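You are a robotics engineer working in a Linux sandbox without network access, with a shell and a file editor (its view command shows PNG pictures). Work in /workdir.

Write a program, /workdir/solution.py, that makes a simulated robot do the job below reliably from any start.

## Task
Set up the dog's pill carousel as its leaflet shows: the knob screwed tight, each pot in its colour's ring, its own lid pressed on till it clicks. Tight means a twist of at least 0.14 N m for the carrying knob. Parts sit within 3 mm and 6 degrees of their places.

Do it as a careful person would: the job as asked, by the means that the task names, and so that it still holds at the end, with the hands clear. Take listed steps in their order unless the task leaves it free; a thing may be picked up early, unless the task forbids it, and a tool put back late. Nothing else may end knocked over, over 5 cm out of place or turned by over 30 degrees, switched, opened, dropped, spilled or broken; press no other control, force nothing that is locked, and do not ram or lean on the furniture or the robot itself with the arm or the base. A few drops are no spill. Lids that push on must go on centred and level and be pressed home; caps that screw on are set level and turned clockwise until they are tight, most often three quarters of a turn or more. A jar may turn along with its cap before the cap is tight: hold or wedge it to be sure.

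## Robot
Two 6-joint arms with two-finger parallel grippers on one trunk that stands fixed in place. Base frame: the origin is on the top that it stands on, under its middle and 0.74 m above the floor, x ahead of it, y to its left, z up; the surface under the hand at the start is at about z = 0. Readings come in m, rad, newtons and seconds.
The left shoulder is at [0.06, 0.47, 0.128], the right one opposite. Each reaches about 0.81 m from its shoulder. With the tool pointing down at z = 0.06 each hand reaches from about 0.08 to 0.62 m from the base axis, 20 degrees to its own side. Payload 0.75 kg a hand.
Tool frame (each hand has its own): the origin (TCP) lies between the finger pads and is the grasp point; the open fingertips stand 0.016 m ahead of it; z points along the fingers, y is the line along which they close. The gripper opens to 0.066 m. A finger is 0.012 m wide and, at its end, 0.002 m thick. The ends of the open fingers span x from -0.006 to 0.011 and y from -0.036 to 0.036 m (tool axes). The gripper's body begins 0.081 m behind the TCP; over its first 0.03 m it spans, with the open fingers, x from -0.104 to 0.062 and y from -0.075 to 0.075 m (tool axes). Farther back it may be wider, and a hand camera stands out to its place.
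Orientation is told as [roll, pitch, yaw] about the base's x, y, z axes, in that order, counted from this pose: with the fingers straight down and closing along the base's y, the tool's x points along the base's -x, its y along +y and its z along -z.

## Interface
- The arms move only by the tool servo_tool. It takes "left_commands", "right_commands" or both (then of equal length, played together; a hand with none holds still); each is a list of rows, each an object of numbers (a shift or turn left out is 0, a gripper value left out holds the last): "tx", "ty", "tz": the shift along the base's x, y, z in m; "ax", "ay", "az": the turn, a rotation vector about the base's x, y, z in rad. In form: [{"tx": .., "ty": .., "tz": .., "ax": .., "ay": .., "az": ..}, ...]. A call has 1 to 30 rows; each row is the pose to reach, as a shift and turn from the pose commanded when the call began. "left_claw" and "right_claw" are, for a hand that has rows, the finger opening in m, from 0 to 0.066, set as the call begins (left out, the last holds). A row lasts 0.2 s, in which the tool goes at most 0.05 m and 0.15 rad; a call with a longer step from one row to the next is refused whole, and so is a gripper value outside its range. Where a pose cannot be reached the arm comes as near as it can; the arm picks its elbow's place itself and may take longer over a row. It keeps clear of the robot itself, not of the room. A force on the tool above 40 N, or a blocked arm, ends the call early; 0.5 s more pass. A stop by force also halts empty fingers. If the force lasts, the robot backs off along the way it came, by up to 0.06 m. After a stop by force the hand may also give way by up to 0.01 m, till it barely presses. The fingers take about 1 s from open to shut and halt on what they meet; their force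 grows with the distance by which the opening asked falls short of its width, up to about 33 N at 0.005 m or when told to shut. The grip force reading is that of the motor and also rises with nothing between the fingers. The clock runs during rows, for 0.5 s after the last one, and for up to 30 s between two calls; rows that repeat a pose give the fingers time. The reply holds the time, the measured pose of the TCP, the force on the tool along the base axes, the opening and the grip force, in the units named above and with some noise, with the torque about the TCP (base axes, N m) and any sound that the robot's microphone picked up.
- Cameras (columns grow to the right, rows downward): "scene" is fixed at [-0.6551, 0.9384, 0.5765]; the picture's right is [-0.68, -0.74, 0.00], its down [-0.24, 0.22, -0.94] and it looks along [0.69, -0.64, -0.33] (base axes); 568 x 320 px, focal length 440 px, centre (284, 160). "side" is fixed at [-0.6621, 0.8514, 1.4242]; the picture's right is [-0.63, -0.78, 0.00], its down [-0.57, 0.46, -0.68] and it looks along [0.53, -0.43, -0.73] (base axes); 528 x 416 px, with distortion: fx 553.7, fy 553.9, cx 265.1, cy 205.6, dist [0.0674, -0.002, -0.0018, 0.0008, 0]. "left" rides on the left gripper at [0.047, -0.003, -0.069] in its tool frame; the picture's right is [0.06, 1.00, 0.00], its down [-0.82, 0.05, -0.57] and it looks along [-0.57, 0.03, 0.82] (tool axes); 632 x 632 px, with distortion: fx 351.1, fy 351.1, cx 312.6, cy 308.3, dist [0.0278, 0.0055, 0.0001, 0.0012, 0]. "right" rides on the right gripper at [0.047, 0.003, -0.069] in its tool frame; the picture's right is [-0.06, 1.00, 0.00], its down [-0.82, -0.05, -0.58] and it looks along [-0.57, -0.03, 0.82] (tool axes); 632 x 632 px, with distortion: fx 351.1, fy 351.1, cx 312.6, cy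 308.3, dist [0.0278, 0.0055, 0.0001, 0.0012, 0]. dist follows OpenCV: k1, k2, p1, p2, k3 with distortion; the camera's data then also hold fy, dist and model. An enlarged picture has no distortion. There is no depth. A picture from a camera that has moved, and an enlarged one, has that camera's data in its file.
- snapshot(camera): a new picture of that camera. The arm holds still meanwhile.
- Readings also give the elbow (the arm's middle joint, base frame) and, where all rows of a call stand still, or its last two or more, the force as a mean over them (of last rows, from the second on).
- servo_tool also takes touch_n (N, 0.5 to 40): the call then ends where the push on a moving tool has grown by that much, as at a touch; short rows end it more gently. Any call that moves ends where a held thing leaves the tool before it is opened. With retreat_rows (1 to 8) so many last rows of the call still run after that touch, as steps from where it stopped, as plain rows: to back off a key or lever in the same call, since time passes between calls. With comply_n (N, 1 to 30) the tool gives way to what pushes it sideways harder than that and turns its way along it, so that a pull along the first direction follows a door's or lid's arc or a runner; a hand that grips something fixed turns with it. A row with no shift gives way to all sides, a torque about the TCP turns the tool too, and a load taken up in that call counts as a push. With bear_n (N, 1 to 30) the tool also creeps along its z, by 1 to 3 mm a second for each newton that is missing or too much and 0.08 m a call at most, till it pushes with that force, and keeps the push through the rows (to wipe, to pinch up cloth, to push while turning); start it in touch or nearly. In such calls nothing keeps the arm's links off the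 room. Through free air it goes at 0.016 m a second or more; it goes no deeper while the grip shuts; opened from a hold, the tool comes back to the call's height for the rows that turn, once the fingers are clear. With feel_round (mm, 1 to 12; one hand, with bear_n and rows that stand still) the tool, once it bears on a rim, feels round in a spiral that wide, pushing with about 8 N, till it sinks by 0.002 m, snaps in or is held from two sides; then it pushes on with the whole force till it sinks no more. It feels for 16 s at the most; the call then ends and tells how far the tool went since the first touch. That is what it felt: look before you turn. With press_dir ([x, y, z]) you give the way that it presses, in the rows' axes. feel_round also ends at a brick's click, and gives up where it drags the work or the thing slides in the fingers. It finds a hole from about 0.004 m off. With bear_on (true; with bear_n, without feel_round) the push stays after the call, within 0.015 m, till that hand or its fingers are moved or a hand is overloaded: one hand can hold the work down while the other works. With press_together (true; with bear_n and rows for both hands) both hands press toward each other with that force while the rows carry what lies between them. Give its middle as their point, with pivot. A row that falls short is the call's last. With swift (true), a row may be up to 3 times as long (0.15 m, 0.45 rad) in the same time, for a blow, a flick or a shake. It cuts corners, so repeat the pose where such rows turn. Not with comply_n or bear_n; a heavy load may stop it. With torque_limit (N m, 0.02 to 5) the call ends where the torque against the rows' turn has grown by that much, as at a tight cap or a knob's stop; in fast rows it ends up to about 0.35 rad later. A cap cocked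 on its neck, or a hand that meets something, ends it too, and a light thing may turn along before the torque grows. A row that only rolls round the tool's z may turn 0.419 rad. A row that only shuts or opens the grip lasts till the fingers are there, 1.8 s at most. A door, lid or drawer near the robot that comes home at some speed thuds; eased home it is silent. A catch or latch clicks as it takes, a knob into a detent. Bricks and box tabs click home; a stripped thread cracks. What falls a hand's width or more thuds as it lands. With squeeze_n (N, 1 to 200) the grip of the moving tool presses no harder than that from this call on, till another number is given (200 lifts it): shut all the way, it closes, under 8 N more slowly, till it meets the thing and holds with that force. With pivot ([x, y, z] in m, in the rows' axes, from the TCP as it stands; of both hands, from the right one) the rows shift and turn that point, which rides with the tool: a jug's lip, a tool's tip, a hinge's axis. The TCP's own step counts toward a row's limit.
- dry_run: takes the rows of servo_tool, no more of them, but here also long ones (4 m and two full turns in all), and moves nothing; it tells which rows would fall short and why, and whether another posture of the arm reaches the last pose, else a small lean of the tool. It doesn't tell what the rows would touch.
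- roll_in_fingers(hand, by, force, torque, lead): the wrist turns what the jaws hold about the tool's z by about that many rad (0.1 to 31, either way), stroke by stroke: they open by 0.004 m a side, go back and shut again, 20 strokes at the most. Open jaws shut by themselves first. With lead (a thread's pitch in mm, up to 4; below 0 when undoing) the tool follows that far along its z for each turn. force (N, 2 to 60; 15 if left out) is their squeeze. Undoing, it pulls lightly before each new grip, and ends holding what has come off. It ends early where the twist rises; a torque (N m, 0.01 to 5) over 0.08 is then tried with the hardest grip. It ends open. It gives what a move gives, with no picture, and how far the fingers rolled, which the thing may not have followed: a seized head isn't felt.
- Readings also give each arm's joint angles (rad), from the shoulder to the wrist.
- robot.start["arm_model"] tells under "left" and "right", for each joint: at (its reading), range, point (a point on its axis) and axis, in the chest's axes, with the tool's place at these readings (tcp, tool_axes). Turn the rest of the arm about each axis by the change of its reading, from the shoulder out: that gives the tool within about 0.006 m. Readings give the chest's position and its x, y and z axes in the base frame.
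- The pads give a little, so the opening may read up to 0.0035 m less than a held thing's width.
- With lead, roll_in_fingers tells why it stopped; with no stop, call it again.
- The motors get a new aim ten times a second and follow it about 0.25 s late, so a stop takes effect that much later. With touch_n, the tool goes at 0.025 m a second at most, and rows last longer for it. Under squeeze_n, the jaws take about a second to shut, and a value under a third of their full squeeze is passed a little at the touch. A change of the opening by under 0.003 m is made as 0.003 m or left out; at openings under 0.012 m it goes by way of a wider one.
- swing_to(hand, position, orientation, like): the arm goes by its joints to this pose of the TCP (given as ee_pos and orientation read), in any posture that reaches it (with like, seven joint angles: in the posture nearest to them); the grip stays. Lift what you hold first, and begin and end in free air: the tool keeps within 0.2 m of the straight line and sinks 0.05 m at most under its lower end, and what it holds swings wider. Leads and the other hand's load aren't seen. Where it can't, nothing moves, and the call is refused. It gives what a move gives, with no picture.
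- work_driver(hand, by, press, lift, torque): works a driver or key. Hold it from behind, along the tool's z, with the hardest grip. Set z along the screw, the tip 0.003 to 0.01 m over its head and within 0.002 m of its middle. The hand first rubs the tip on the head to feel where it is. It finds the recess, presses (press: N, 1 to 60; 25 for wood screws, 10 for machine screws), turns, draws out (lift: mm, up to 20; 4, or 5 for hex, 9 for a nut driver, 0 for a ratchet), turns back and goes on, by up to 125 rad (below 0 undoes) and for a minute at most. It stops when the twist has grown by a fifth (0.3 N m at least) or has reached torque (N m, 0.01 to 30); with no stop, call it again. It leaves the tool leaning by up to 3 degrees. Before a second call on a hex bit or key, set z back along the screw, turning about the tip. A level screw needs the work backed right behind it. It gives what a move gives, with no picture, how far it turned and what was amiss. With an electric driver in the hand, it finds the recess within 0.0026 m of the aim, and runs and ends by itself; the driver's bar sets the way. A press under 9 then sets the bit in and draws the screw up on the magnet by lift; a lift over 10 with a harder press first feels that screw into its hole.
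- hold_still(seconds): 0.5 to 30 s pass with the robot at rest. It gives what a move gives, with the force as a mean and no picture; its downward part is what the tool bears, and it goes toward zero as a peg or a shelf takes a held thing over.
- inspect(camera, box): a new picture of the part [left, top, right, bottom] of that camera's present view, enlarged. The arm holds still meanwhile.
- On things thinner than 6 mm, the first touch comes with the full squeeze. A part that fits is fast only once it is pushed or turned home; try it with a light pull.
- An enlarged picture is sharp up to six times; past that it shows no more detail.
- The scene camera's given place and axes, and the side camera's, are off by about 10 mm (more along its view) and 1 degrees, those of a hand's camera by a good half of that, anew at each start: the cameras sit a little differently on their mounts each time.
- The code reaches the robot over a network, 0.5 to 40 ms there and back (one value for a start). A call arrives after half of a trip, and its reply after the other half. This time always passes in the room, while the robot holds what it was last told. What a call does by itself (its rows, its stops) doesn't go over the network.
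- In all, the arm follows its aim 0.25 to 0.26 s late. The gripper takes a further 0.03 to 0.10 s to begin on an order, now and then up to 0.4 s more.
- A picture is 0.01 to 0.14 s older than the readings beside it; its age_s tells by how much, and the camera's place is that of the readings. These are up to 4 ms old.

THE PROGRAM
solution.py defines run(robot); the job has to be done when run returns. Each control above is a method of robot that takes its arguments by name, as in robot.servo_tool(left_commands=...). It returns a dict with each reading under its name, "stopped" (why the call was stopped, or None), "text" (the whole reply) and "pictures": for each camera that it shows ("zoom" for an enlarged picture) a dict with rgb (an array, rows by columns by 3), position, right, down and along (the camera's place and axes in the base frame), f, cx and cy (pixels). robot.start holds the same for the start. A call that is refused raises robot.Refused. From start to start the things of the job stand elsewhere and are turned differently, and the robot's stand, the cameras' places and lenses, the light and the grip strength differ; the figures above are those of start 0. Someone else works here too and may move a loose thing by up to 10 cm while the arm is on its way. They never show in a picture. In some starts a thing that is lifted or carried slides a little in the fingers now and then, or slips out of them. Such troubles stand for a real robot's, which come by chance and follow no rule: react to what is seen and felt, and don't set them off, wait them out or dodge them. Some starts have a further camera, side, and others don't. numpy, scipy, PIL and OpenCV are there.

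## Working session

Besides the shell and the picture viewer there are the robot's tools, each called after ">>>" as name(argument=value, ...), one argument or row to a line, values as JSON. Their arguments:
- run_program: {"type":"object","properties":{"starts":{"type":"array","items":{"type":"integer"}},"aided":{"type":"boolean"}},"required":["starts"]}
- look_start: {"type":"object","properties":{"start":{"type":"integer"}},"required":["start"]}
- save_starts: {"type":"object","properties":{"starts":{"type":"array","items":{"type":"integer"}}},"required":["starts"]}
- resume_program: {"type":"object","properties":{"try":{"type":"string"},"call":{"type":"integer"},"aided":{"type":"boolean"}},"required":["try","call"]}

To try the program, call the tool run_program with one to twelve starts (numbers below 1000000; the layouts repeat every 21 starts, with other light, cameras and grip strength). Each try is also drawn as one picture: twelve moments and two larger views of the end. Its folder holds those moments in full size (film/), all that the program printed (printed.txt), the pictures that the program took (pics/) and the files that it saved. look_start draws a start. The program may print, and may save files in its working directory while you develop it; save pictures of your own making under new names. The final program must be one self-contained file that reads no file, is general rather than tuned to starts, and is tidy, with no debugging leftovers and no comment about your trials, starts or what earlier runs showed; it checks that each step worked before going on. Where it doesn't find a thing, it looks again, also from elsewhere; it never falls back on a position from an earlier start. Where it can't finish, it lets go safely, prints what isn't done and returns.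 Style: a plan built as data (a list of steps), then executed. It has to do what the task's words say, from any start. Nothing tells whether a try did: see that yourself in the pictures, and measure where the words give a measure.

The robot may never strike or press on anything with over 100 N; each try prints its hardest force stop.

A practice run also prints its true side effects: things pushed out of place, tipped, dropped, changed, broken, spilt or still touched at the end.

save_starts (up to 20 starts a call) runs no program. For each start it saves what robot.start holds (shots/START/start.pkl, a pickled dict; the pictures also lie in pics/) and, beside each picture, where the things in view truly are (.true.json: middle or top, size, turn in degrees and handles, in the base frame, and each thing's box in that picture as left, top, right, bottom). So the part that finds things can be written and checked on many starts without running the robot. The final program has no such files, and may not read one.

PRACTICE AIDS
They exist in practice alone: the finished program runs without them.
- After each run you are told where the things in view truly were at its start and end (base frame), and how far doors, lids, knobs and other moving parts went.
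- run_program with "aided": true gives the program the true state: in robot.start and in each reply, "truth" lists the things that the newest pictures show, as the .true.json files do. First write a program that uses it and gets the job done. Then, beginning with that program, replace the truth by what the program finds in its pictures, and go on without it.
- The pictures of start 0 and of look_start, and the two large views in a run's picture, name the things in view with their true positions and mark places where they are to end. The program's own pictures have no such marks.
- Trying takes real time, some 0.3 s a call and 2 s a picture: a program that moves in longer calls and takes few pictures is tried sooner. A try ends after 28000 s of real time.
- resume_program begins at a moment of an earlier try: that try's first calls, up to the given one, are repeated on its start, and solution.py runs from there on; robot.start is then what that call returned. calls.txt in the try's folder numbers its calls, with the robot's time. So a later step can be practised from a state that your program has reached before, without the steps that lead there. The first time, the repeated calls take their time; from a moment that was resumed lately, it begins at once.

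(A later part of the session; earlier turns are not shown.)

View /workdir/runs/033_start67/film.png

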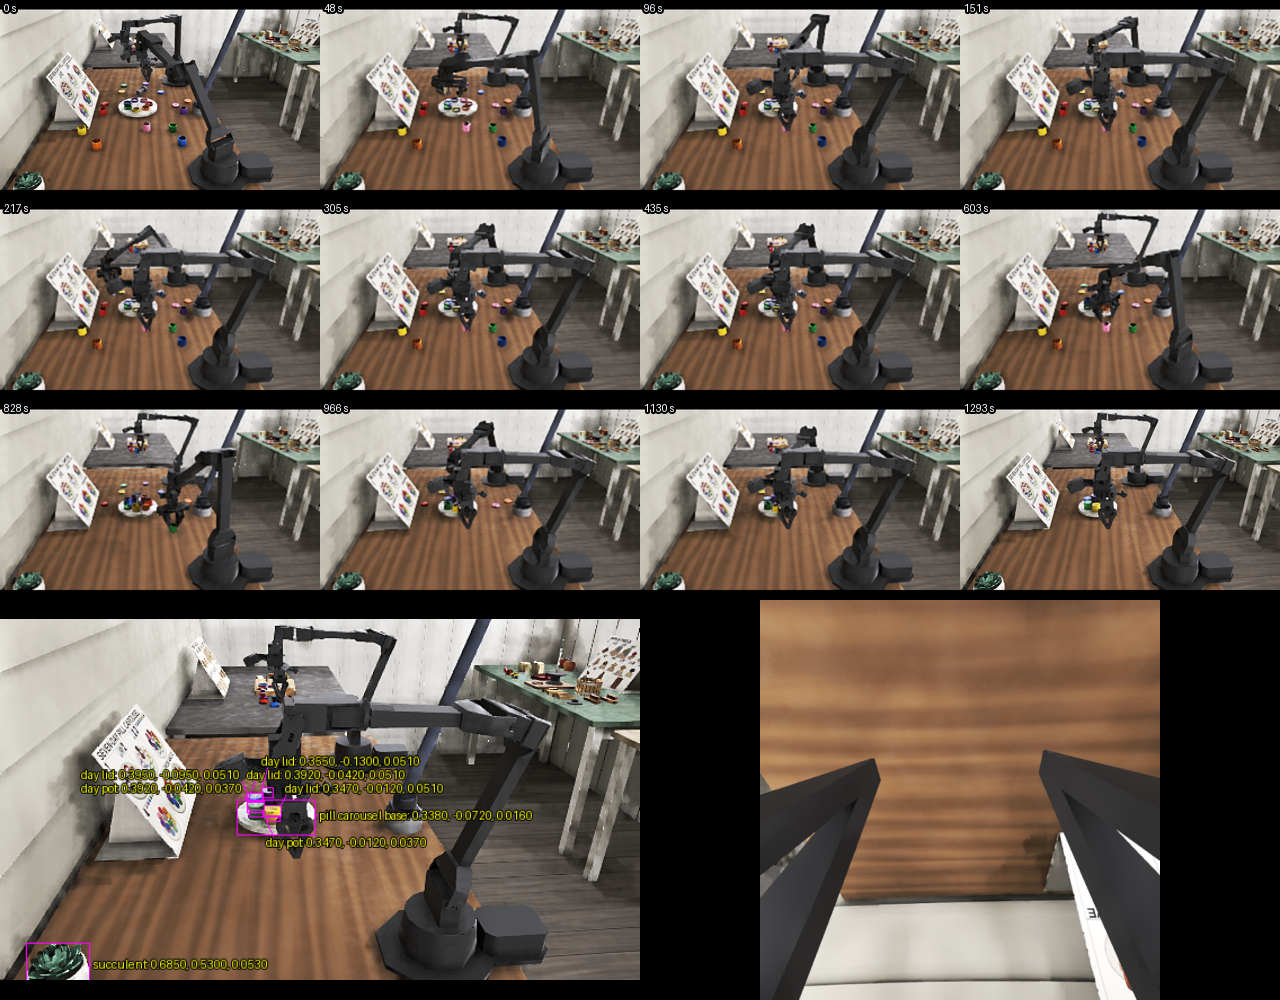

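```bash
cd /workdir && wc -l src/* solution.py && cat src/p1_head* src/p3_arm*
```

```text
   223 src/p1_head.py
   233 src/p2_vision.py
   327 src/p3_arm.py
   211 src/p4_bench.py
   209 src/p5_job.py
   271 src/p6_hands.py
   363 src/p7_steps.py
  1874 solution.py
  3711 total
"""Set up a seven-day pill carousel: screw the knob on, seat the pots, press the lids on.

The arms are soft and their readings are off by several degrees, so each arm first calibrates
itself by looking at the carousel's base. Every later grasp and insertion is then steered by
fitting the outlines of the parts, which are all solids of revolution, to the hand camera's picture.
Units are metres, radians and newtons; poses are 4 x 4 matrices.
"""
from collections import namedtuple
from contextlib import suppress
from copy import copy, deepcopy
from dataclasses import dataclass, field
from itertools import chain

import cv2
import numpy as np
from scipy.optimize import least_squares
from scipy.spatial.transform import Rotation


class Trouble(Exception):
    """A step did not go as planned."""


# ------------------------------------------------------------------------------ geometry

UP = np.array([0.0, 0.0, 1.0])
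FINGERS_DOWN = np.diag([-1.0, 1.0, -1.0])
YAWS = np.arange(-np.pi, np.pi, np.pi / 18)
inv = np.linalg.inv
norm = np.linalg.norm


def turn(vector):
    return Rotation.from_rotvec(vector).as_matrix()


def turn_vector(matrix):
    return Rotation.from_matrix(matrix).as_rotvec()


def about(axis, angle):
    """Rotation matrices about the x (0), y (1) or z (2) axis, for any array of angles."""
    i, j = (axis + 1) % 3, (axis + 2) % 3
    matrix = np.zeros(np.shape(angle) + (3, 3))
    matrix[..., axis, axis] = 1
    matrix[..., i, i] = matrix[..., j, j] = np.cos(angle)
    matrix[..., j, i] = np.sin(angle)
    matrix[..., i, j] = -np.sin(angle)
    return matrix


def pose(position=(0, 0, 0), rotation=np.eye(3)):
    matrix = np.zeros(np.broadcast_shapes(np.shape(position)[:-1], np.shape(rotation)[:-2]) + (4, 4))
    matrix[..., :3, :3], matrix[..., :3, 3], matrix[..., 3, 3] = rotation, position, 1
    return matrix


def twist(six):
    """The pose given by a shift and a rotation vector."""
    return pose(six[:3], turn(six[3:]))


def untwist(matrix):
    return np.concatenate([matrix[..., :3, 3], turn_vector(matrix[..., :3, :3])], -1)


def steps(start, goals):
    """The shifts and turns, along and about the base's axes, that lead from one pose to others."""
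    return np.c_[goals[:, :3, 3] - start[:3, 3], turn_vector(goals[:, :3, :3] @ start[:3, :3].T)]


def placed(matrix, points):
    return points @ np.swapaxes(matrix[..., :3, :3], -1, -2) + matrix[..., None, :3, 3]


def raised(matrix, height):
    return pose(UP * height) @ matrix


def unit(vector):
    return vector / norm(vector)


def heading(vector):
    return np.arctan2(vector[1], vector[0])


def wrap(angle):
    return (angle + np.pi) % (2 * np.pi) - np.pi


def swing(start, end):
    """The shortest rotation that takes one unit vector to another."""
    return Rotation.align_vectors([end], [start])[0].as_matrix()


def tilt(matrix):
    """How far a pose's z axis is from pointing up."""
    return np.arccos(np.clip(matrix[2, 2], -1, 1))


def level(matrix):
    """The nearest pose that stands upright on the table."""
    return pose(matrix[:3, 3] * [1, 1, 0], about(2, heading(matrix[:3, 0])))


def hand_axes(yaw, lean):
    """Tool axes with the fingers closing level; lean > 0 draws the tips back towards the camera's side."""
    return about(2, yaw) @ about(1, lean) @ FINGERS_DOWN


# ------------------------------------------------------------------------------ the parts

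COLOURS = ("red", "orange", "yellow", "green", "blue", "purple", "pink")
# Each colour's range of hue, that range where the picture is overexposed, and its least saturation.
LOOKS = {"red": ((-12, 10), (-12, 10), 0.55), "orange": ((10, 35), (10, 50), 0.68), "yellow": ((37, 70), (50, 70), 0.5),
         "green": ((80, 170), (80, 170), 0.35), "blue": ((200, 243), (190, 243), 0.42),
         "purple": ((248, 300), (248, 292), 0.35), "pink": ((305, 348), (292, 348), 0.25)}

# A part is a list of convex pieces, each a profile of (height, radius) from its underside up.
BASE_RADIUS, BASE_TOP, RING_TOP, RING_CIRCLE, STUD_TOP = 0.106, 0.02, 0.032, 0.061, 0.032
DISC = [(0.0054, 0.1047), (0.0067, BASE_RADIUS), (0.0182, BASE_RADIUS), (BASE_TOP, 0.1042)]
RING = [(BASE_TOP, 0.0218), (RING_TOP, 0.0218)]
FLUTED_HEAD = [(0.0575, 0.0076), (0.0634, 0.0158), (0.076, 0.0158), (0.0788, 0.013)]
SHAPES = {
    "pot": [[(0, 0.0174), (0.0006, 0.018), (0.033, 0.018), (0.034, 0.017)]],
    "lid": [[(0, 0.0212), (0.011, 0.0212), (0.0121, 0.0201)]],
    "knob": [[(0, 0.0178), (0.0096, 0.018), (0.0136, 0.014)], [(0.0136, 0.008), (0.0575, 0.008)], FLUTED_HEAD],
}
HEIGHT = {kind: pieces[-1][-1][0] for kind, pieces in SHAPES.items()}
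RADIUS = {kind: max(r for piece in pieces for _, r in piece) for kind, pieces in SHAPES.items()}

Solid = namedtuple("Solid", "pose profile colour")


def ring_pose(colour):
    """Where a colour's ring is on the base; the days run clockwise."""
    angle = np.pi / 2 - COLOURS.index(colour) * 2 * np.pi / len(COLOURS)
    return pose([RING_CIRCLE * np.cos(angle), RING_CIRCLE * np.sin(angle), 0])


def base_solids(where=np.eye(4)):
    return [Solid(where, DISC, "white")] + [Solid(where @ ring_pose(c), RING, c) for c in COLOURS]


def part_solids(kind, colour, where=np.eye(4)):
    return [Solid(where, profile, colour) for profile in SHAPES[kind]]


def shifted(matrix, solids):
    return [solid._replace(pose=matrix @ solid.pose) for solid in solids]


def bounds(solid):
    """Bottom, top and radius of the cylinder that encloses a solid."""
    return solid.profile[0][0], solid.profile[-1][0], max(r for _, r in solid.profile)


def rim_points(profile, count):
    angle = np.linspace(0, 2 * np.pi, count, endpoint=False)
    return np.vstack([np.c_[r * np.cos(angle), r * np.sin(angle), np.full(count, z)] for z, r in profile])


def distance_to(solid, points):
    """Signed distance of points from the cylinder that encloses a solid."""
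    bottom, top, radius = bounds(solid)
    local = (points - solid.pose[:3, 3]) @ solid.pose[:3, :3]
    out = np.hypot(local[..., 0], local[..., 1]) - radius
    beyond = np.maximum(bottom - local[..., 2], local[..., 2] - top)
    return np.hypot(np.maximum(out, 0), np.maximum(beyond, 0)) + np.minimum(np.maximum(out, beyond), 0)


def hides(solid, eye, points):
    """Which points lie behind or inside a solid's cylinder, as seen from the eye."""
    bottom, top, radius = bounds(solid)
    start = (eye - solid.pose[:3, 3]) @ solid.pose[:3, :3]
    ray = (points - eye) @ solid.pose[:3, :3] + 1e-12
    a, b = (ray[:, :2] ** 2).sum(1), ray[:, :2] @ start[:2]
    root = np.sqrt(np.maximum(b * b - a * (start[:2] @ start[:2] - radius ** 2), 0))
    ends = (np.array([[bottom], [top]]) - start[2]) / ray[:, 2]
    enter = np.maximum(np.maximum((-b - root) / a, ends.min(0)), 0)
    leave = np.minimum(np.minimum((-b + root) / a, ends.max(0)), 0.995)
    return enter < leave


# ------------------------------------------------------------------------------ the hand

OPEN = 0.066
TIP = np.array([0.0025, 0.0, 0.016])
# A finger's sections in the tool frame: z, least x, greatest x, thickness.
FINGER = [(0.016, -0.006, 0.011, 0.003), (-0.03, -0.014, 0.019, 0.02), (-0.081, -0.022, 0.027, 0.028)]
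# Boxes in the tool frame: the gripper's body, the bracket behind it, the camera and the wrist.
HAND_BOXES = [((-0.035, -0.075, -0.111), (0.04, 0.075, -0.081)), ((-0.13, -0.025, -0.15), (-0.035, 0.025, -0.092)),
              ((0.035, -0.02, -0.111), (0.062, 0.02, -0.069)), ((-0.04, -0.04, -0.22), (0.04, 0.04, -0.111))]


def finger_points(opening, side, depths, margins=0.0):
    """Points on one finger (side is +1 or -1) at these depths in the tool frame, with a margin at each."""
    z, *sizes = np.array(FINGER[::-1]).T
    low, high, thick = (np.interp(depths, z, size) + way * margins for size, way in zip(sizes, (-1, 1, 1)))
    return np.array([(x, side * (opening / 2 + y), depth) for depth, a, b, c in zip(depths, low, high, thick)
                     for x, y in [(a, 0), (b, 0), (a, c / 2), (b, c / 2), *((x, c) for x in np.linspace(a, b, 4))]])


def box_points(low, high):
    axes = [np.linspace(a, b, 2 + int((b - a) / 0.028)) for a, b in zip(low, high)]
    points = np.stack(np.meshgrid(*axes), -1).reshape(-1, 3)
    return points[(np.isclose(points, low) | np.isclose(points, high)).any(1)]


BODY_POINTS = np.vstack([box_points(*box) for box in HAND_BOXES])


def both_fingers(opening):
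    """Points on both fingers, with a margin that grows from the tips up."""
    up = np.array([0, 0.008, 0.016, 0.026, 0.036, 0.046, 0.056, 0.066, 0.078])
    return np.vstack([finger_points(opening, side, TIP[2] - up, np.minimum(0.06 * up + 1.6 * up ** 2, 0.008)) for side in (1, -1)])


def lowest(tools, points):
    """The height of the lowest of these points of the hand, at each tool pose."""
    return placed(tools, points)[..., 2].min(-1)

# ------------------------------------------------------------------------------ the arms

ROW_KEYS = ("tx", "ty", "tz", "ax", "ay", "az")
MOST_ROWS = 30
MOST_BIAS = 0.05
FRICTION = np.array([0.003, 0.01, 0.006, 0.001, 0.001, 0.002])
FINEST = np.array([0.0008, 0.0008, 0.001, 0.002, 0.002, 0.004])
# Joint ranges used in planning; shoulder and elbow are counted from the stretched, upright arm.
JOINT_LOW = np.array([-2.9, -1.2, 0.22, -2.2, 0.25, -2.95])
JOINT_HIGH = np.array([2.9, 1.38, 2.82, 2.2, 2.14, 2.95])
JOINT_STIFFNESS = np.array([430, 430, 150, 55, 55, 25])
# An arm's errors: six joint offsets, the camera's shift and turn on its mount, three sag factors.
ERROR_MEAN = np.r_[np.zeros(12), 0.005, 0.005, 0.004]
ERROR_DOUBT = np.r_[0.025, 0.012, 0.015, 0.04, 0.04, 0.04, 0.004, 0.004, 0.008, 0.008, 0.008, 0.008, 0.008, 0.004, 0.003]


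class Arm:
    """One arm. Poses and joint angles are true ones, corrected for the arm's errors, unless called read."""

    def __init__(self, robot, side):
        self.robot, self.side, self.reply = robot, side, robot.start
        model = robot.start["arm_model"][side]
        shoulder, elbow, wrist = (np.array(model["point"][k]) for k in (1, 3, 5))
        self.shoulder = shoulder + robot.start["chest position"]
        self.lengths = norm(elbow - shoulder), norm(wrist - elbow), norm(model["tcp"] - wrist)
        self.inward = -np.sign(self.shoulder[1])
        self.guard = Solid(pose(self.shoulder * [1, 1, 0] + [0.004, 0, 0]), [(-0.1, 0.111), (0.08, 0.111)], None)
        self.mount = inv(self.read_pose()) @ camera_pose(robot.start["pictures"][side])
        self.errors = ERROR_MEAN.copy()
        self.calibrated = False
        self.opening = OPEN
        self.load = self.in_hand = self.span = None
        self.heard = ""
        self.command, self.adrift = self.read_q, True
        # A joint rests off its command by a bias, give or take a band for its friction in the way it last went.
        self.bias, self.band, self.way = np.zeros(6), FRICTION, np.zeros(6)

    # ---- kinematics

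    def links(self, q):
        """Axes of the upper arm, forearm, wrist and tool; the z axis of each points along it."""
        upper = about(2, q[..., 0]) @ about(1, q[..., 1])
        fore = upper @ about(1, q[..., 2])
        wrist = fore @ about(2, q[..., 3]) @ about(1, q[..., 4])
        return upper, fore, wrist, wrist @ about(2, q[..., 5])

    def forward(self, q):
        upper, fore, _, tool = self.links(q)
        return pose(self.shoulder + sum(link[..., 2] * size for link, size in zip((upper, fore, tool), self.lengths)), tool)

    def inverse(self, tool):
        """Joint angles for tool poses, with the elbow up; a pose too far away gives a stretched elbow."""
        upper, fore, hand = self.lengths
        wrist = tool[..., :3, 3] - tool[..., :3, 2] * hand - self.shoulder
        waist = np.arctan2(wrist[..., 1], wrist[..., 0])
        elbow = np.arccos(np.clip(((wrist ** 2).sum(-1) - upper ** 2 - fore ** 2) / (2 * upper * fore), -1, 0.985))
        shoulder = (np.arctan2(np.hypot(wrist[..., 0], wrist[..., 1]), wrist[..., 2])
                    - np.arctan2(fore * np.sin(elbow), upper + fore * np.cos(elbow)))
        rest = np.swapaxes(about(2, waist) @ about(1, shoulder + elbow), -1, -2) @ tool[..., :3, :3]
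        return np.stack([waist, shoulder, elbow, np.arctan2(rest[..., 1, 2], rest[..., 0, 2]),
                         np.arccos(np.clip(rest[..., 2, 2], -1, 1)), np.arctan2(rest[..., 2, 1], -rest[..., 2, 0])], -1)

    def reaches(self, tool):
        q = self.inverse(tool) - self.errors[:6]
        return ((q > JOINT_LOW) & (q < JOINT_HIGH)).all(-1)

    def guard_gap(self, tools, points):
        """How far these points of the hand stay from the zone round the arm's foot that the robot will not enter."""
        return distance_to(self.guard, placed(self.forward(self.inverse(tools) - self.errors[:6]), points)).min(-1)

    def correction(self, q, errors):
        """What has to be added to joint readings: their offsets and the sag under the arm's weight."""
        upper, fore, wrist, tool = self.links(q)
        hand = np.cross(tool[..., 2], -UP)
        sag = np.zeros(q.shape)
        sag[..., 2] = errors[12] * ((np.cross(fore[..., 2], -UP) + 0.2 * hand) * upper[..., 1]).sum(-1)
        sag[..., 3] = errors[13] * (hand * fore[..., 2]).sum(-1)
        sag[..., 4] = errors[14] * (hand * wrist[..., 1]).sum(-1)
        return errors[:6] + sag

    def lead(self, q, way=0):
        """How far commands have to lead the joints: for the arm's weight, and for friction in the way they go."""
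        forearm = np.sin(q[..., 1] + q[..., 2])
        lever = self.lengths[0] * np.sin(q[..., 1]) + self.lengths[1] * forearm
        lead = np.zeros(q.shape) + self.band * way
        lead[..., 1] = (2.5 * lead[..., 1] - 0.044) * lever
        lead[..., 2] -= 0.011 * forearm
        return lead + self.bias

    def true_camera(self, read_q, errors):
        return self.forward(read_q + self.correction(read_q, errors)) @ self.mount @ twist(errors[6:12])

    def read_pose(self):
        rotation = Rotation.from_euler("xyz", self.reply[f"{self.side}_orientation"]).as_matrix()
        return pose(self.reply[f"{self.side}_ee_pos"], rotation @ FINGERS_DOWN)

    @property
    def read_q(self):
        return self.inverse(self.read_pose())

    @property
    def q(self):
        return self.read_q + self.correction(self.read_q, self.errors)

    @property
    def poise(self):
        """The command that would hold the arm where it is, with no push."""
        return self.read_q + self.lead(self.read_q)

    @property
    def pose(self):
        return self.forward(self.q)

    @property
    def camera(self):
        """The camera's pose in the tool frame."""
        return self.mount @ twist(self.errors[6:12])

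    @property
    def width(self):
        return self.reply[f"{self.side}_grip_width"]

    @property
    def holding(self):
        return self.load is not None and self.width > self.span - 0.007

    @property
    def torque(self):
        """The twist about the upright that the hand meets."""
        return self.reply[f"{self.side}_moment"][2]

    def tips_at(self, point):
        """The tool pose, turned as it is now, that has the fingertips at a point."""
        return pose(point, self.pose[:3, :3]) @ pose(-TIP)

    # ---- looking

    def look(self):
        """A picture from this hand, with the fingers masked; view.tool is the tool's pose at that moment."""
        view = View(self.robot.snapshot(camera=self.side)["pictures"][self.side])
        view.read_q = self.inverse(view.pose @ inv(self.mount))
        view.pose = self.true_camera(view.read_q, self.errors)
        view.tool = view.pose @ inv(self.camera)
        depths = np.linspace(FINGER[0][0], FINGER[-1][0], 12)
        fingers = [placed(view.tool, finger_points(self.width, side, depths)) for side in (1, -1)]
        view.fingers = view.shadow(fingers, 4 if self.calibrated else 12)
        log('  pic', _dump(None, self.side))
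        return view

    # ---- moving

    def note(self, reply):
        self.reply = reply
        self.heard += f" {reply.get('heard', '')}"

    def servo(self, commands, **options):
        """Play a list of joint commands in one call. Returns why it ended early, or None."""
        rows = steps(self.forward(self.command), self.forward(np.asarray(commands)))
        options[f"{self.side}_commands"] = [dict(zip(ROW_KEYS, map(float, row))) for row in rows]
        self.note(self.robot.servo_tool(**options))
        stopped = self.reply["stopped"] or next((why for key, why in self.reply.items() if "out of reach" in key), None)
        self.command = commands[-1]
        if stopped or "bear_n" in options:
            self.command, self.adrift = self.poise, True
        if self.reply.get('heard') or stopped: log('  !!', self.side, self.reply['clock'], self.reply.get('heard'), str(stopped)[:110], self.read_q.round(2))
        return stopped

    def spaced(self, path, step):
        """Evenly spaced joint positions along a path, at most step (m) and three times that (rad) apart."""
        fine = np.vstack([np.linspace(a, b, 8, endpoint=False) for a, b in zip(path, path[1:])] + [path[-1:]])
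        tools = self.forward(fine)
        moves = untwist(inv(tools[:-1]) @ tools[1:])
        length = np.r_[0, np.cumsum(np.maximum(norm(moves[:, :3], axis=1), norm(moves[:, 3:], axis=1) / 3) + 1e-9)]
        marks = np.linspace(0, length[-1], int(np.ceil(length[-1] / step)) + 1)
        return np.stack([np.interp(marks, length, joint) for joint in fine.T], -1)

    def follow(self, path, step=0.032, free=True):
        """Go through true joint positions, leading each joint by its friction in the way it has to go.

        A move that ends in free air shows how far the joints fall short, and the leads are adjusted by that.
        """
        self.anchor()
        path = np.atleast_2d(path)
        path = self.spaced(np.vstack([self.read_q, path - self.correction(path, self.errors)]), step)
        ways, last, way = [], path[0], np.zeros(6)
        for q in path[1:]:
            moving = np.abs(q - last) > FINEST
            way, last = np.where(moving, np.sign(q - last), way), np.where(moving, q, last)
            ways.append(way)
        commands = path[1:] + self.lead(path[1:], np.array(ways))
        self.play(np.vstack([commands, commands[-1:]]))
        if free:
            short = path[-1] - self.read_q
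            turned = (way * self.way < 0) & (np.abs(path[-1] - path[0]).max() < 0.05)
            self.band = np.clip(self.band + turned * np.clip(0.2 * (way * short - 0.001), -0.002, 0.001), 0, 0.015)
            self.bias = np.clip(self.bias + 0.75 * (self.command - self.read_q - self.lead(path[-1], way)), -MOST_BIAS, MOST_BIAS)
            if np.abs(self.bias).max() > 0.025: log('  bias', self.bias.round(3))
        self.way = np.where(way != 0, way, self.way)

    def play(self, commands):
        """Send joint commands in as many calls as they need, with no row longer than is allowed."""
        rows = [self.command]
        for command in commands:
            rows.extend(self.spaced(np.array([rows[-1], command]), 0.045)[1:])
        for first in range(1, len(rows), MOST_ROWS):
            stopped = self.servo(rows[first:first + MOST_ROWS])
            if stopped:
                raise Trouble(f"the {self.side} arm was stopped: {stopped}")

    def anchor(self):
        """After a stop the robot's command is not known, so command the present pose outright."""
        if self.adrift:
            command = self.poise
            goal = self.forward(command)
            angles = Rotation.from_matrix(goal[:3, :3] @ FINGERS_DOWN).as_euler("xyz")
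            with suppress(self.robot.Refused):
                self.note(self.robot.swing_to(hand=self.side, position=goal[:3, 3].tolist(), orientation=angles.tolist(),
                                              like=self.reply[f"{self.side}_joint angles"]))
                self.command, self.adrift = command, False
            log('  anchor', self.adrift, self.reply.get('stopped'), ((self.poise - command) * 1000).round(1))

    def miss(self, goal):
        """How far the fingertips are from where they are to be; height counts less, a turn with a lever of 5 cm."""
        error = steps(goal @ pose(TIP), (self.pose @ pose(TIP))[None])[0]
        return max(norm(error[:3] * [1, 1, 0.5]), 0.05 * norm(error[3:5]))

    def settle(self, goal, within, tries=6):
        """Correct the tool's pose in free air until it is that near the goal.

        It always arrives from above, so that friction acts alike each time and the joints are free to go on down.
        """
        for _ in range(tries):
            if self.miss(goal) < within and self.way[1] > 0:
                return
            self.follow(self.inverse(np.array([raised(goal, 0.018), goal])), 0.006)
            log('    settle', ((self.pose - goal)[:3, 3] * 1000).round(1), round(self.miss(goal) * 1000, 1))

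    def slide(self, goal, step=0.01, free=True):
        """Move the tool along a straight line."""
        start = self.pose
        shift, rotation = goal[:3, 3] - start[:3, 3], turn_vector(goal[:3, :3] @ start[:3, :3].T)
        shares = np.linspace(0, 1, 3 + int(norm(shift) / 0.01 + norm(rotation) / 0.05))[1:, None]
        tools = pose(start[:3, 3] + shares * shift, turn(shares * rotation) @ start[:3, :3])
        self.follow(self.inverse(tools), step, free)

    def press(self, force):
        """Bear straight down on what the tool touches, by leading each joint for the torque that it lacks."""
        felt = np.r_[self.reply[f"{self.side}_contact_force"], self.reply[f"{self.side}_moment"]]
        levers = steps(self.forward(self.read_q), self.forward(self.read_q + 1e-5 * np.eye(6))) / 1e-5
        change = levers @ (felt - [0, 0, force, 0, 0, 0]) / JOINT_STIFFNESS
        self.play(self.command + np.outer([0.5, 1, 1], change))

    def sink(self, force):
        """Bear down until the tool goes no deeper."""
        for _ in range(6):
            before = self.pose[2, 3]
            self.press(force)
            if before - self.pose[2, 3] < 0.0006:
                return

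    def feel_in(self):
        """Feel round on a rim until the held thing drops in."""
        self.servo([self.command] * 4, bear_n=12, feel_round=4, press_dir=[0, 0, -1])

    def lower_to_touch(self):
        """Creep down until something is met."""
        self.servo([self.command] * 15, bear_n=5, press_dir=[0, 0, -1])

    def relax(self):
        """Stop pushing, but stay in touch."""
        self.anchor()
        self.play([self.inverse(raised(self.forward(self.poise), -0.0007))] * 2)

    def claw(self, opening, **options):
        """Set the fingers' opening, with the arm at rest, and wait until they are there."""
        if abs(opening - self.opening) > 0.001:
            self.opening = float(opening)
            self.servo([self.command] * 4, **{f"{self.side}_claw": self.opening}, **options)

    def grip(self, span):
        """Shut the fingers; tells whether they met something of that width."""
        self.claw(0, squeeze_n=200)
        self.span = span
        return abs(self.width - span + 0.0015) < 0.004


def solve_errors(arm, sightings):
    """The arm's errors that best explain its sightings of the base, each (read joints, base as seen, weights).

    The base may have been moved between two sightings, so breaks in the series are tried as well.
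    Returns the errors, the base's last pose and the mean squared misfit.
    """
    joints, seen, weights = (np.array(column) for column in zip(*sightings))

    def solve(breaks, errors):
        period = np.searchsorted(sorted(breaks), np.arange(len(seen)), side="right")
        found = arm.true_camera(joints, errors) @ seen
        rough = np.array([found[period == k][0] for k in range(len(breaks) + 1)])
        start = np.r_[errors, np.c_[rough[:, :2, 3], np.arctan2(rough[:, 1, 0], rough[:, 0, 0])].ravel()]

        def bases(x):
            flat = x[len(errors):].reshape(-1, 3)
            return pose(flat * [1, 1, 0], about(2, flat[:, 2]))

        def misfit(x):
            gaps = untwist(inv(arm.true_camera(joints, x[:len(errors)]) @ seen) @ bases(x)[period])
            return np.r_[(weights @ gaps[..., None]).ravel(), (x[:len(errors)] - ERROR_MEAN) / ERROR_DOUBT]

        best = least_squares(misfit, start, x_scale=0.01, loss="soft_l1", f_scale=2, max_nfev=30)
        return best.cost + 15 * len(breaks), best.x[:len(errors)], bases(best.x)[-1], breaks, np.mean(best.fun ** 2)

    best = solve([], arm.errors)
    while best[4] > 3 and len(best[3]) < min(2, len(seen) - 1):
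        other = min((solve(best[3] + [k], ERROR_MEAN) for k in range(1, len(seen)) if k not in best[3]),
                    key=lambda solution: solution[0])
        if other[0] >= best[0]:
            break
        best = other
    return best[1], best[2], best[4]


def sighting(view, fit):
    """What solve_errors needs to know about one fit of the base."""
    spread = inv(fit.information + np.eye(6)) + np.diag([2e-4] * 3 + [1e-3] * 3) ** 2
    return view.read_q, inv(view.pose) @ fit.pose, np.linalg.cholesky(inv(spread)).T
```

```bash
cd /workdir && cat src/p6_hands* 
```

```text
# ------------------------------------------------------------------------------ handling

PAD = np.array([0.0, 0.0, 0.01])
HOVER = 0.045
# Where parts are gripped: how far up their axis, and how wide they are there.
HOLDS = {"pot": (0.022, 0.036), "lid": (0.0085, 0.0424), "knob": (0.067, 0.0316), "shaft": (0.036, 0.016)}
SPINS = pose(rotation=about(2, YAWS))
HELD_DOUBT = np.array([0.0015, 0.001, 0.004, 0.01, 0.06, 1e-4])


def leans_round(best, spread, step, weight):
    """Angles between a grip and its part's axis, each with a penalty that grows from the best one on."""
    offsets = sorted(np.arange(-round(spread / step), round(spread / step) + 1) * step, key=abs)
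    return [(way * (best + offset), weight * abs(offset)) for offset in offsets for way in ((-1, 1) if best else (1,))]


SEATING_LEANS = leans_round(0, 0.48, 0.08, 4)
STANDING_LEANS = leans_round(0, 0.88, 0.08, 4)
RIGHTING_LEANS = leans_round(1.0, 0.4, 0.1, 2)
LYING_LEANS = leans_round(np.pi / 2, 0.6, 0.15, 2)
TURNING_LEANS = leans_round(0.75 * np.pi, 0.1, 0.05, 2)

Move = namedtuple("Move", "cost arm span pick put seating", defaults=(None,) * 5)
NO_MOVE = Move(np.inf)


def cheapest(moves):
    return min(moves, key=lambda move: move.cost)


def grip_on(hold, lean):
    """The tool's pose in a part's frame; the fingers close along the part's y axis."""
    height, pad = HOLDS[hold][0], PAD
    if hold in ("pot", "lid"):
        height, pad = height + 0.007 * abs(np.sin(lean)), PAD + [TIP[0], 0, 0]
        if abs(lean) > 0.65 * np.pi:
            height = HEIGHT[hold] - height
    return pose(UP * height, hand_axes(0, lean)) @ pose(-pad)


class Handler(Robot):
    """Choosing grips, and picking and putting parts by eye."""

    def cost(self, arm, tools, part, span, margin):
        """How awkward each tool pose is for taking or leaving a part; infinite where it is impossible.

        The margin is the room that is wanted beside the fingers. Poses that have been tried before cost more.
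        """
        cost = np.full(len(tools), np.inf)
        good = (np.abs(tools[:, 2, 1]) < 0.52) & (lowest(tools, BODY_POINTS) > 0.01)
        good &= (lowest(tools, both_fingers(span + 0.016)) > 0) & arm.reaches(tools) & arm.reaches(raised(tools, 0.02))
        if good.any():
            tools, q = tools[good], arm.inverse(tools[good])
            body = np.minimum(self.gap(arm, tools, BODY_POINTS, part), lowest(tools, BODY_POINTS))
            fingers = self.gap(arm, tools, both_fingers(span + 0.005), part)
            cramped = np.maximum(1 - body / 0.025, 0) ** 2 + np.maximum(1 - fingers / margin, 0) ** 2
            strained = 3 * np.maximum(0.75 - q[:, 2], 0) + 2 * np.maximum(0.5 - q[:, 4], 0) + 0.02 * q[:, 5] ** 2
            repeated = sum(norm(steps(earlier, tools) / np.repeat([0.015, 0.3], 3), axis=1) < 1 for earlier in part.tried)
            cost[good] = (np.where((body > 0.002) & (fingers > 0), 0, np.inf)
                          + 3 * cramped + strained + 3 * np.abs(tools[:, 2, 1]) + repeated)
        return cost

    def put_cost(self, arm, puts, part, span, seating):
        """At a ring, the camera is best outside the base, from where it sees the other rings."""
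        cost = self.cost(arm, puts, part, span, 0.008 if seating else 0.015)
        if seating and part.kind != "knob":
            cost += 0.5 - 0.5 * puts[:, :3, 0] @ self.bench.base[:3, :3] @ unit(part.seat[:3, 3] * [1, 1, 0])
        return cost

    def opening_for(self, arm, tool, part, span):
        """The opening that leaves the fingers as far from the part as from anything else."""
        def slack(opening):
            fingers = both_fingers(opening)
            sunk = abs(tool[2, 1]) > 0.1 and lowest(tool, fingers) < 0.0005
            return min((opening - span) / 2, self.gap(arm, tool[None], fingers, part)[0], 0 if sunk else 1)

        return max(np.minimum(span + np.arange(0.006, 0.031, 0.002), OPEN), key=slack)

    def plan(self, arm, part, goals, leans, hold, seating=False):
        """The easiest way for the arm to take the part and bring it to one of these poses."""
        best, span = NO_MOVE, HOLDS[hold][1]
        for lean, penalty in leans:
            if penalty < best.cost and len(goals):
                grips = SPINS @ grip_on(hold, lean)
                picks, puts = part.pose @ grips, np.vstack([goal @ grips for goal in goals])
                taking = penalty + self.cost(arm, picks, part, span, 0.02)
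                if taking.min() < best.cost:
                    leaving = self.put_cost(arm, puts, part, span, seating)
                    best = cheapest([best, Move(taking.min() + leaving.min(), arm, span, picks[taking.argmin()],
                                                puts[leaving.argmin()], seating)])
        return best

    def best_at_seat(self, part, shut=False):
        """The arm and the tool pose from which the part's seat is easiest to work on: in a grip, or with shut fingers."""
        best, span = NO_MOVE, 0 if shut else HOLDS[part.kind][1]
        for lean, penalty in SEATING_LEANS[:1] if part.kind == "knob" else SEATING_LEANS:
            puts = self.bench.base @ raised(part.seat, 0.02 * shut) @ SPINS @ grip_on(part.kind, lean)
            for arm in self.arms if penalty < best.cost else []:
                cost = penalty + self.put_cost(arm, puts, part, span, True)
                best = cheapest([best, Move(cost.min(), arm, span, None, puts[cost.argmin()], True)])
        return best

    def stands(self, part, arms):
        """Poses in which the part can be stood on the table, within reach of these arms."""
        return pose(self.bench.free_spots(part, [arm.shoulder for arm in arms], RADIUS[part.kind]))

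    def beds(self, part, arm):
        """Poses in which the part can be laid on its side, such that the arm can stand it up from there."""
        return [lying(part.kind, spot, heading(spot - arm.shoulder) + angle)
                for spot in self.bench.free_spots(part, [arm.shoulder], 0.04) for angle in (-1.6, 1.6)]

    def choose(self, part, bother):
        """The part's next move: to its seat, or to where it is easier to take, if that is worth the bother."""
        ideal, kind = self.best_at_seat(part), part.kind
        if not ideal.arm:
            return NO_MOVE
        log('  ideal', ideal.arm.side, round(ideal.cost, 2))

        def to_stand(leans):
            return cheapest(self.plan(arm, part, self.stands(part, [arm, ideal.arm]), leans, kind) for arm in self.arms)

        def to_bed(leans, hold):
            return cheapest(self.plan(arm, part, self.beds(part, arm), leans, hold) for arm in self.arms)

        if tilt(part.pose) > 0.75 * np.pi:
            return to_bed(TURNING_LEANS, kind)
        if tilt(part.pose) > 0.25 * np.pi:
            move, extra = to_stand(RIGHTING_LEANS), 3 * bother
            other = to_bed(LYING_LEANS, "shaft" if kind == "knob" else kind) if move.cost > extra else NO_MOVE
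        else:
            leans = SEATING_LEANS[:1] if kind == "knob" else SEATING_LEANS
            move = cheapest(self.plan(arm, part, [self.bench.base @ part.seat], leans, kind, True) for arm in self.arms)
            extra = ideal.cost + bother
            other = to_stand(STANDING_LEANS) if move.cost > extra else NO_MOVE
        return other if other.cost + extra < move.cost else move

    def fetch(self, part):
        """Take a part in a grip that can seat it; it may have to be stood up or brought nearer first."""
        for bother in (0.8, 2, 4, 8, 16):
            if part.pose is None:
                self.find(part)
            if on_table(part.kind, part.pose):
                part.pose = resting(part.kind, part.pose)
            move = self.choose(part, bother)
            if not move.arm:
                break
            log(part, 'direct' if move.seating else 'relay', move.arm.side, round(move.cost, 2), 'lean', np.arccos(np.clip(-move.pick[:3, 2] @ part.pose[:3, 2], -1, 1)).round(2), 'at', part.middle.round(3), 'to', move.put[:3, 3].round(3), 'q', move.arm.inverse(np.array([move.pick, move.put])).round(2).tolist(), 't', move.arm.reply['clock'])
            self.pick(part, move)
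            if move.seating:
                return move
            self.set_down(move.arm, move.put)
        part.lose()
        raise Trouble(f"there is no good grip on {part}")

    def refit(self, view, part, search):
        """Bring a loose part's pose up to date; it has to be about where it was."""
        doubt = doubt_of(part.kind, part.pose, 0.005)
        fit = view.fit(part.solids(), part.pose, doubt, search, self.bench.solids([part]))
        log('  refit', round(fit.support, 2), fit.count, (untwist(inv(part.pose) @ fit.pose) * 1000).round(1))
        if fit.support < 0.35:
            fit = self.bench.spot(view, part)
            if not fit:
                part.lose()
                raise Trouble(f"{part} is not where it was")
            if norm(fit.pose[:3, 3] - part.pose[:3, 3]) > 0.015 or fit.pose[:3, 2] @ part.pose[:3, 2] < 0.95:
                part.pose = fit.pose
                raise Trouble(f"{part} has moved")
            fit = view.fit(part.solids(), pose(fit.pose[:3, 3], part.pose[:3, :3]), doubt, 0.003)
        part.pose = fit.pose

    def glance(self, view, known):
        """Note any other loose parts that show nearby in the picture, as they may have been moved."""
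        view.explained = view.silhouette(known.solids(known.pose), 4)
        for part in self.bench.parts.values():
            fit = None if part.seated or part is known else self.bench.spot(view, part)
            if fit and fit.support > 0.65 and norm(fit.pose[:2, 3] - view.tool[:2, 3]) < 0.15:
                if part.pose is None or norm(fit.pose[:3, 3] - part.pose[:3, 3]) > 0.008: log('  glance', part, None if part.pose is None else part.pose[:3, 3].round(3), fit.pose[:3, 3].round(3), round(fit.support, 2))
                part.pose = fit.pose

    def pick(self, part, move):
        arm, relative = move.arm, inv(part.pose) @ move.pick
        part.tried += [move.pick, move.put]
        self.park(self.other(arm))
        arm.claw(self.opening_for(arm, move.pick, part, move.span))
        self.travel(arm, raised(move.pick, HOVER))
        view = arm.look()
        self.refit(view, part, 0.012)
        self.glance(view, part)
        if self.bench.clearance((part.pose @ relative)[None], both_fingers(arm.opening), [part]) < -0.002:
            raise Trouble(f"something is in the way of {part}")
        arm.settle(raised(part.pose @ relative, 0.03), (arm.opening - move.span) / 7, 3)
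        arm.slide(raised(part.pose @ relative, 0.005))
        self.refit(arm.look(), part, 0.004)
        arm.settle(part.pose @ relative, 0.001)
        log('  at grip', (untwist(inv(part.pose @ relative) @ arm.pose) * 1000).round(1), round(arm.opening, 3))
        if arm.miss(part.pose @ relative) > 0.004:
            raise Trouble(f"the hand does not get to {part}")
        if not arm.grip(move.span):
            raise Trouble(f"the fingers missed {part}")
        view = arm.look()
        self.refit(view, part, 0.003)
        arm.load, arm.in_hand = part, inv(view.tool) @ part.pose
        arm.slide(raised(arm.pose, 0.025))
        self.check_load(arm, arm.look())

    def check_load(self, arm, view):
        """Measure how the part lies in the fingers."""
        part = arm.load
        guess, others = view.tool @ arm.in_hand, self.bench.solids([part])
        fit = view.fit(part.solids(), guess, [1e-4] * 3 + [1e-3] * 3, 0.0005, others)
        loose = view.fit(part.solids(), guess, HELD_DOUBT, 0.004, others)
        if max(fit.support, loose.support) < 0.35:
            loose = view.fit(part.solids(), guess, 3 * HELD_DOUBT, 0.01, others)
        log('  held', round(fit.support, 2), round(loose.support, 2), fit.count, (untwist(inv(guess) @ loose.pose) * 1000).round(1), arm.width)
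        if loose.support > fit.support + 0.25:
            fit = loose
            arm.in_hand = inv(view.tool) @ fit.pose
            log('  SLID')
        part.pose = view.tool @ arm.in_hand
        if not arm.holding or (fit.support < 0.15 and fit.count > 20):
            raise Trouble(f"{part} has slipped")

    def check_base(self, view, search=0.004, without=()):
        """Bring the base's pose up to date. It may have turned a little, but has to be about where it was."""
        base, body = self.bench.base, self.bench.carousel(without)
        others = self.bench.loose() + [solid for part in without if part.seated for solid in part.solids(part.pose)]
        fit = view.fit(body, base, [0.003, 0.003, 0.001, 0.004, 0.004, 0.02], search, others)
        log('  base', round(fit.support, 2), fit.count, (untwist(inv(base) @ fit.pose) * 1000).round(1))
        if fit.support < 0.4:
            guesses = base @ pose(rotation=about(2, np.linspace(-0.6, 0.3, 7)))
            fits = [view.fit(body, guess, [0.01, 0.01, 0.001, 0.004, 0.004, 0.1], 0.012, others) for guess in guesses]
            fit = max([fit] + fits, key=lambda option: option.support)
            log('  base again', round(fit.support, 2), fit.count, (untwist(inv(base) @ fit.pose) * 1000).round(1))
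        if fit.support < 0.28:
            raise Trouble("the base is not where it was")
        self.bench.move_base(fit.pose)

    @staticmethod
    def aligned(arm, goal):
        """The tool pose, nearest to the present one, that brings the held part into the goal's place and axis."""
        now = arm.pose @ arm.in_hand
        return pose(goal[:3, 3], swing(now[:3, 2], goal[:3, 2]) @ now[:3, :3]) @ inv(arm.in_hand)

    def let_go(self, arm):
        """Open the fingers as far as there is room, and lift them straight off the part."""
        part, arm.load = arm.load, None
        log('  before', (arm.pose[:3, 3] * 1000).round(1))
        arm.relax()
        held = arm.pose
        part.pose = held @ arm.in_hand
        arm.claw(self.opening_for(arm, held, part, arm.span))
        log('  let go', (held[:3, 3] * 1000).round(1), (untwist(inv(held) @ arm.pose) * 1000).round(1), round(arm.opening, 3))
        arm.follow(arm.inverse(np.array([raised(held, height) for height in (0.002, 0.015, 0.03, HOVER)])), 0.007)
        log('  lifted', (untwist(inv(raised(held, HOVER)) @ arm.pose) * 1000).round(1))

    def set_down(self, arm, put):
        """Put the held part on the table."""
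        part = arm.load
        spot = resting(part.kind, put @ arm.in_hand)
        self.travel(arm, raised(put, 0.03))
        view = arm.look()
        self.check_load(arm, view)
        self.glance(view, part)
        if self.bench.clearance(spot[None], np.vstack([rim_points(p, 12) for p in SHAPES[part.kind]]), [part]) < 0.002:
            raise Trouble(f"the place meant for {part} is taken")
        goal = self.aligned(arm, spot)
        arm.settle(raised(goal, 0.006), 0.002)
        arm.slide(raised(goal, -0.002), free=False)
        log('  down', (untwist(inv(goal) @ arm.pose) * 1000).round(1), arm.reply[arm.side + '_contact_force'])
        self.let_go(arm)
        part.pose = resting(part.kind, part.pose)
```

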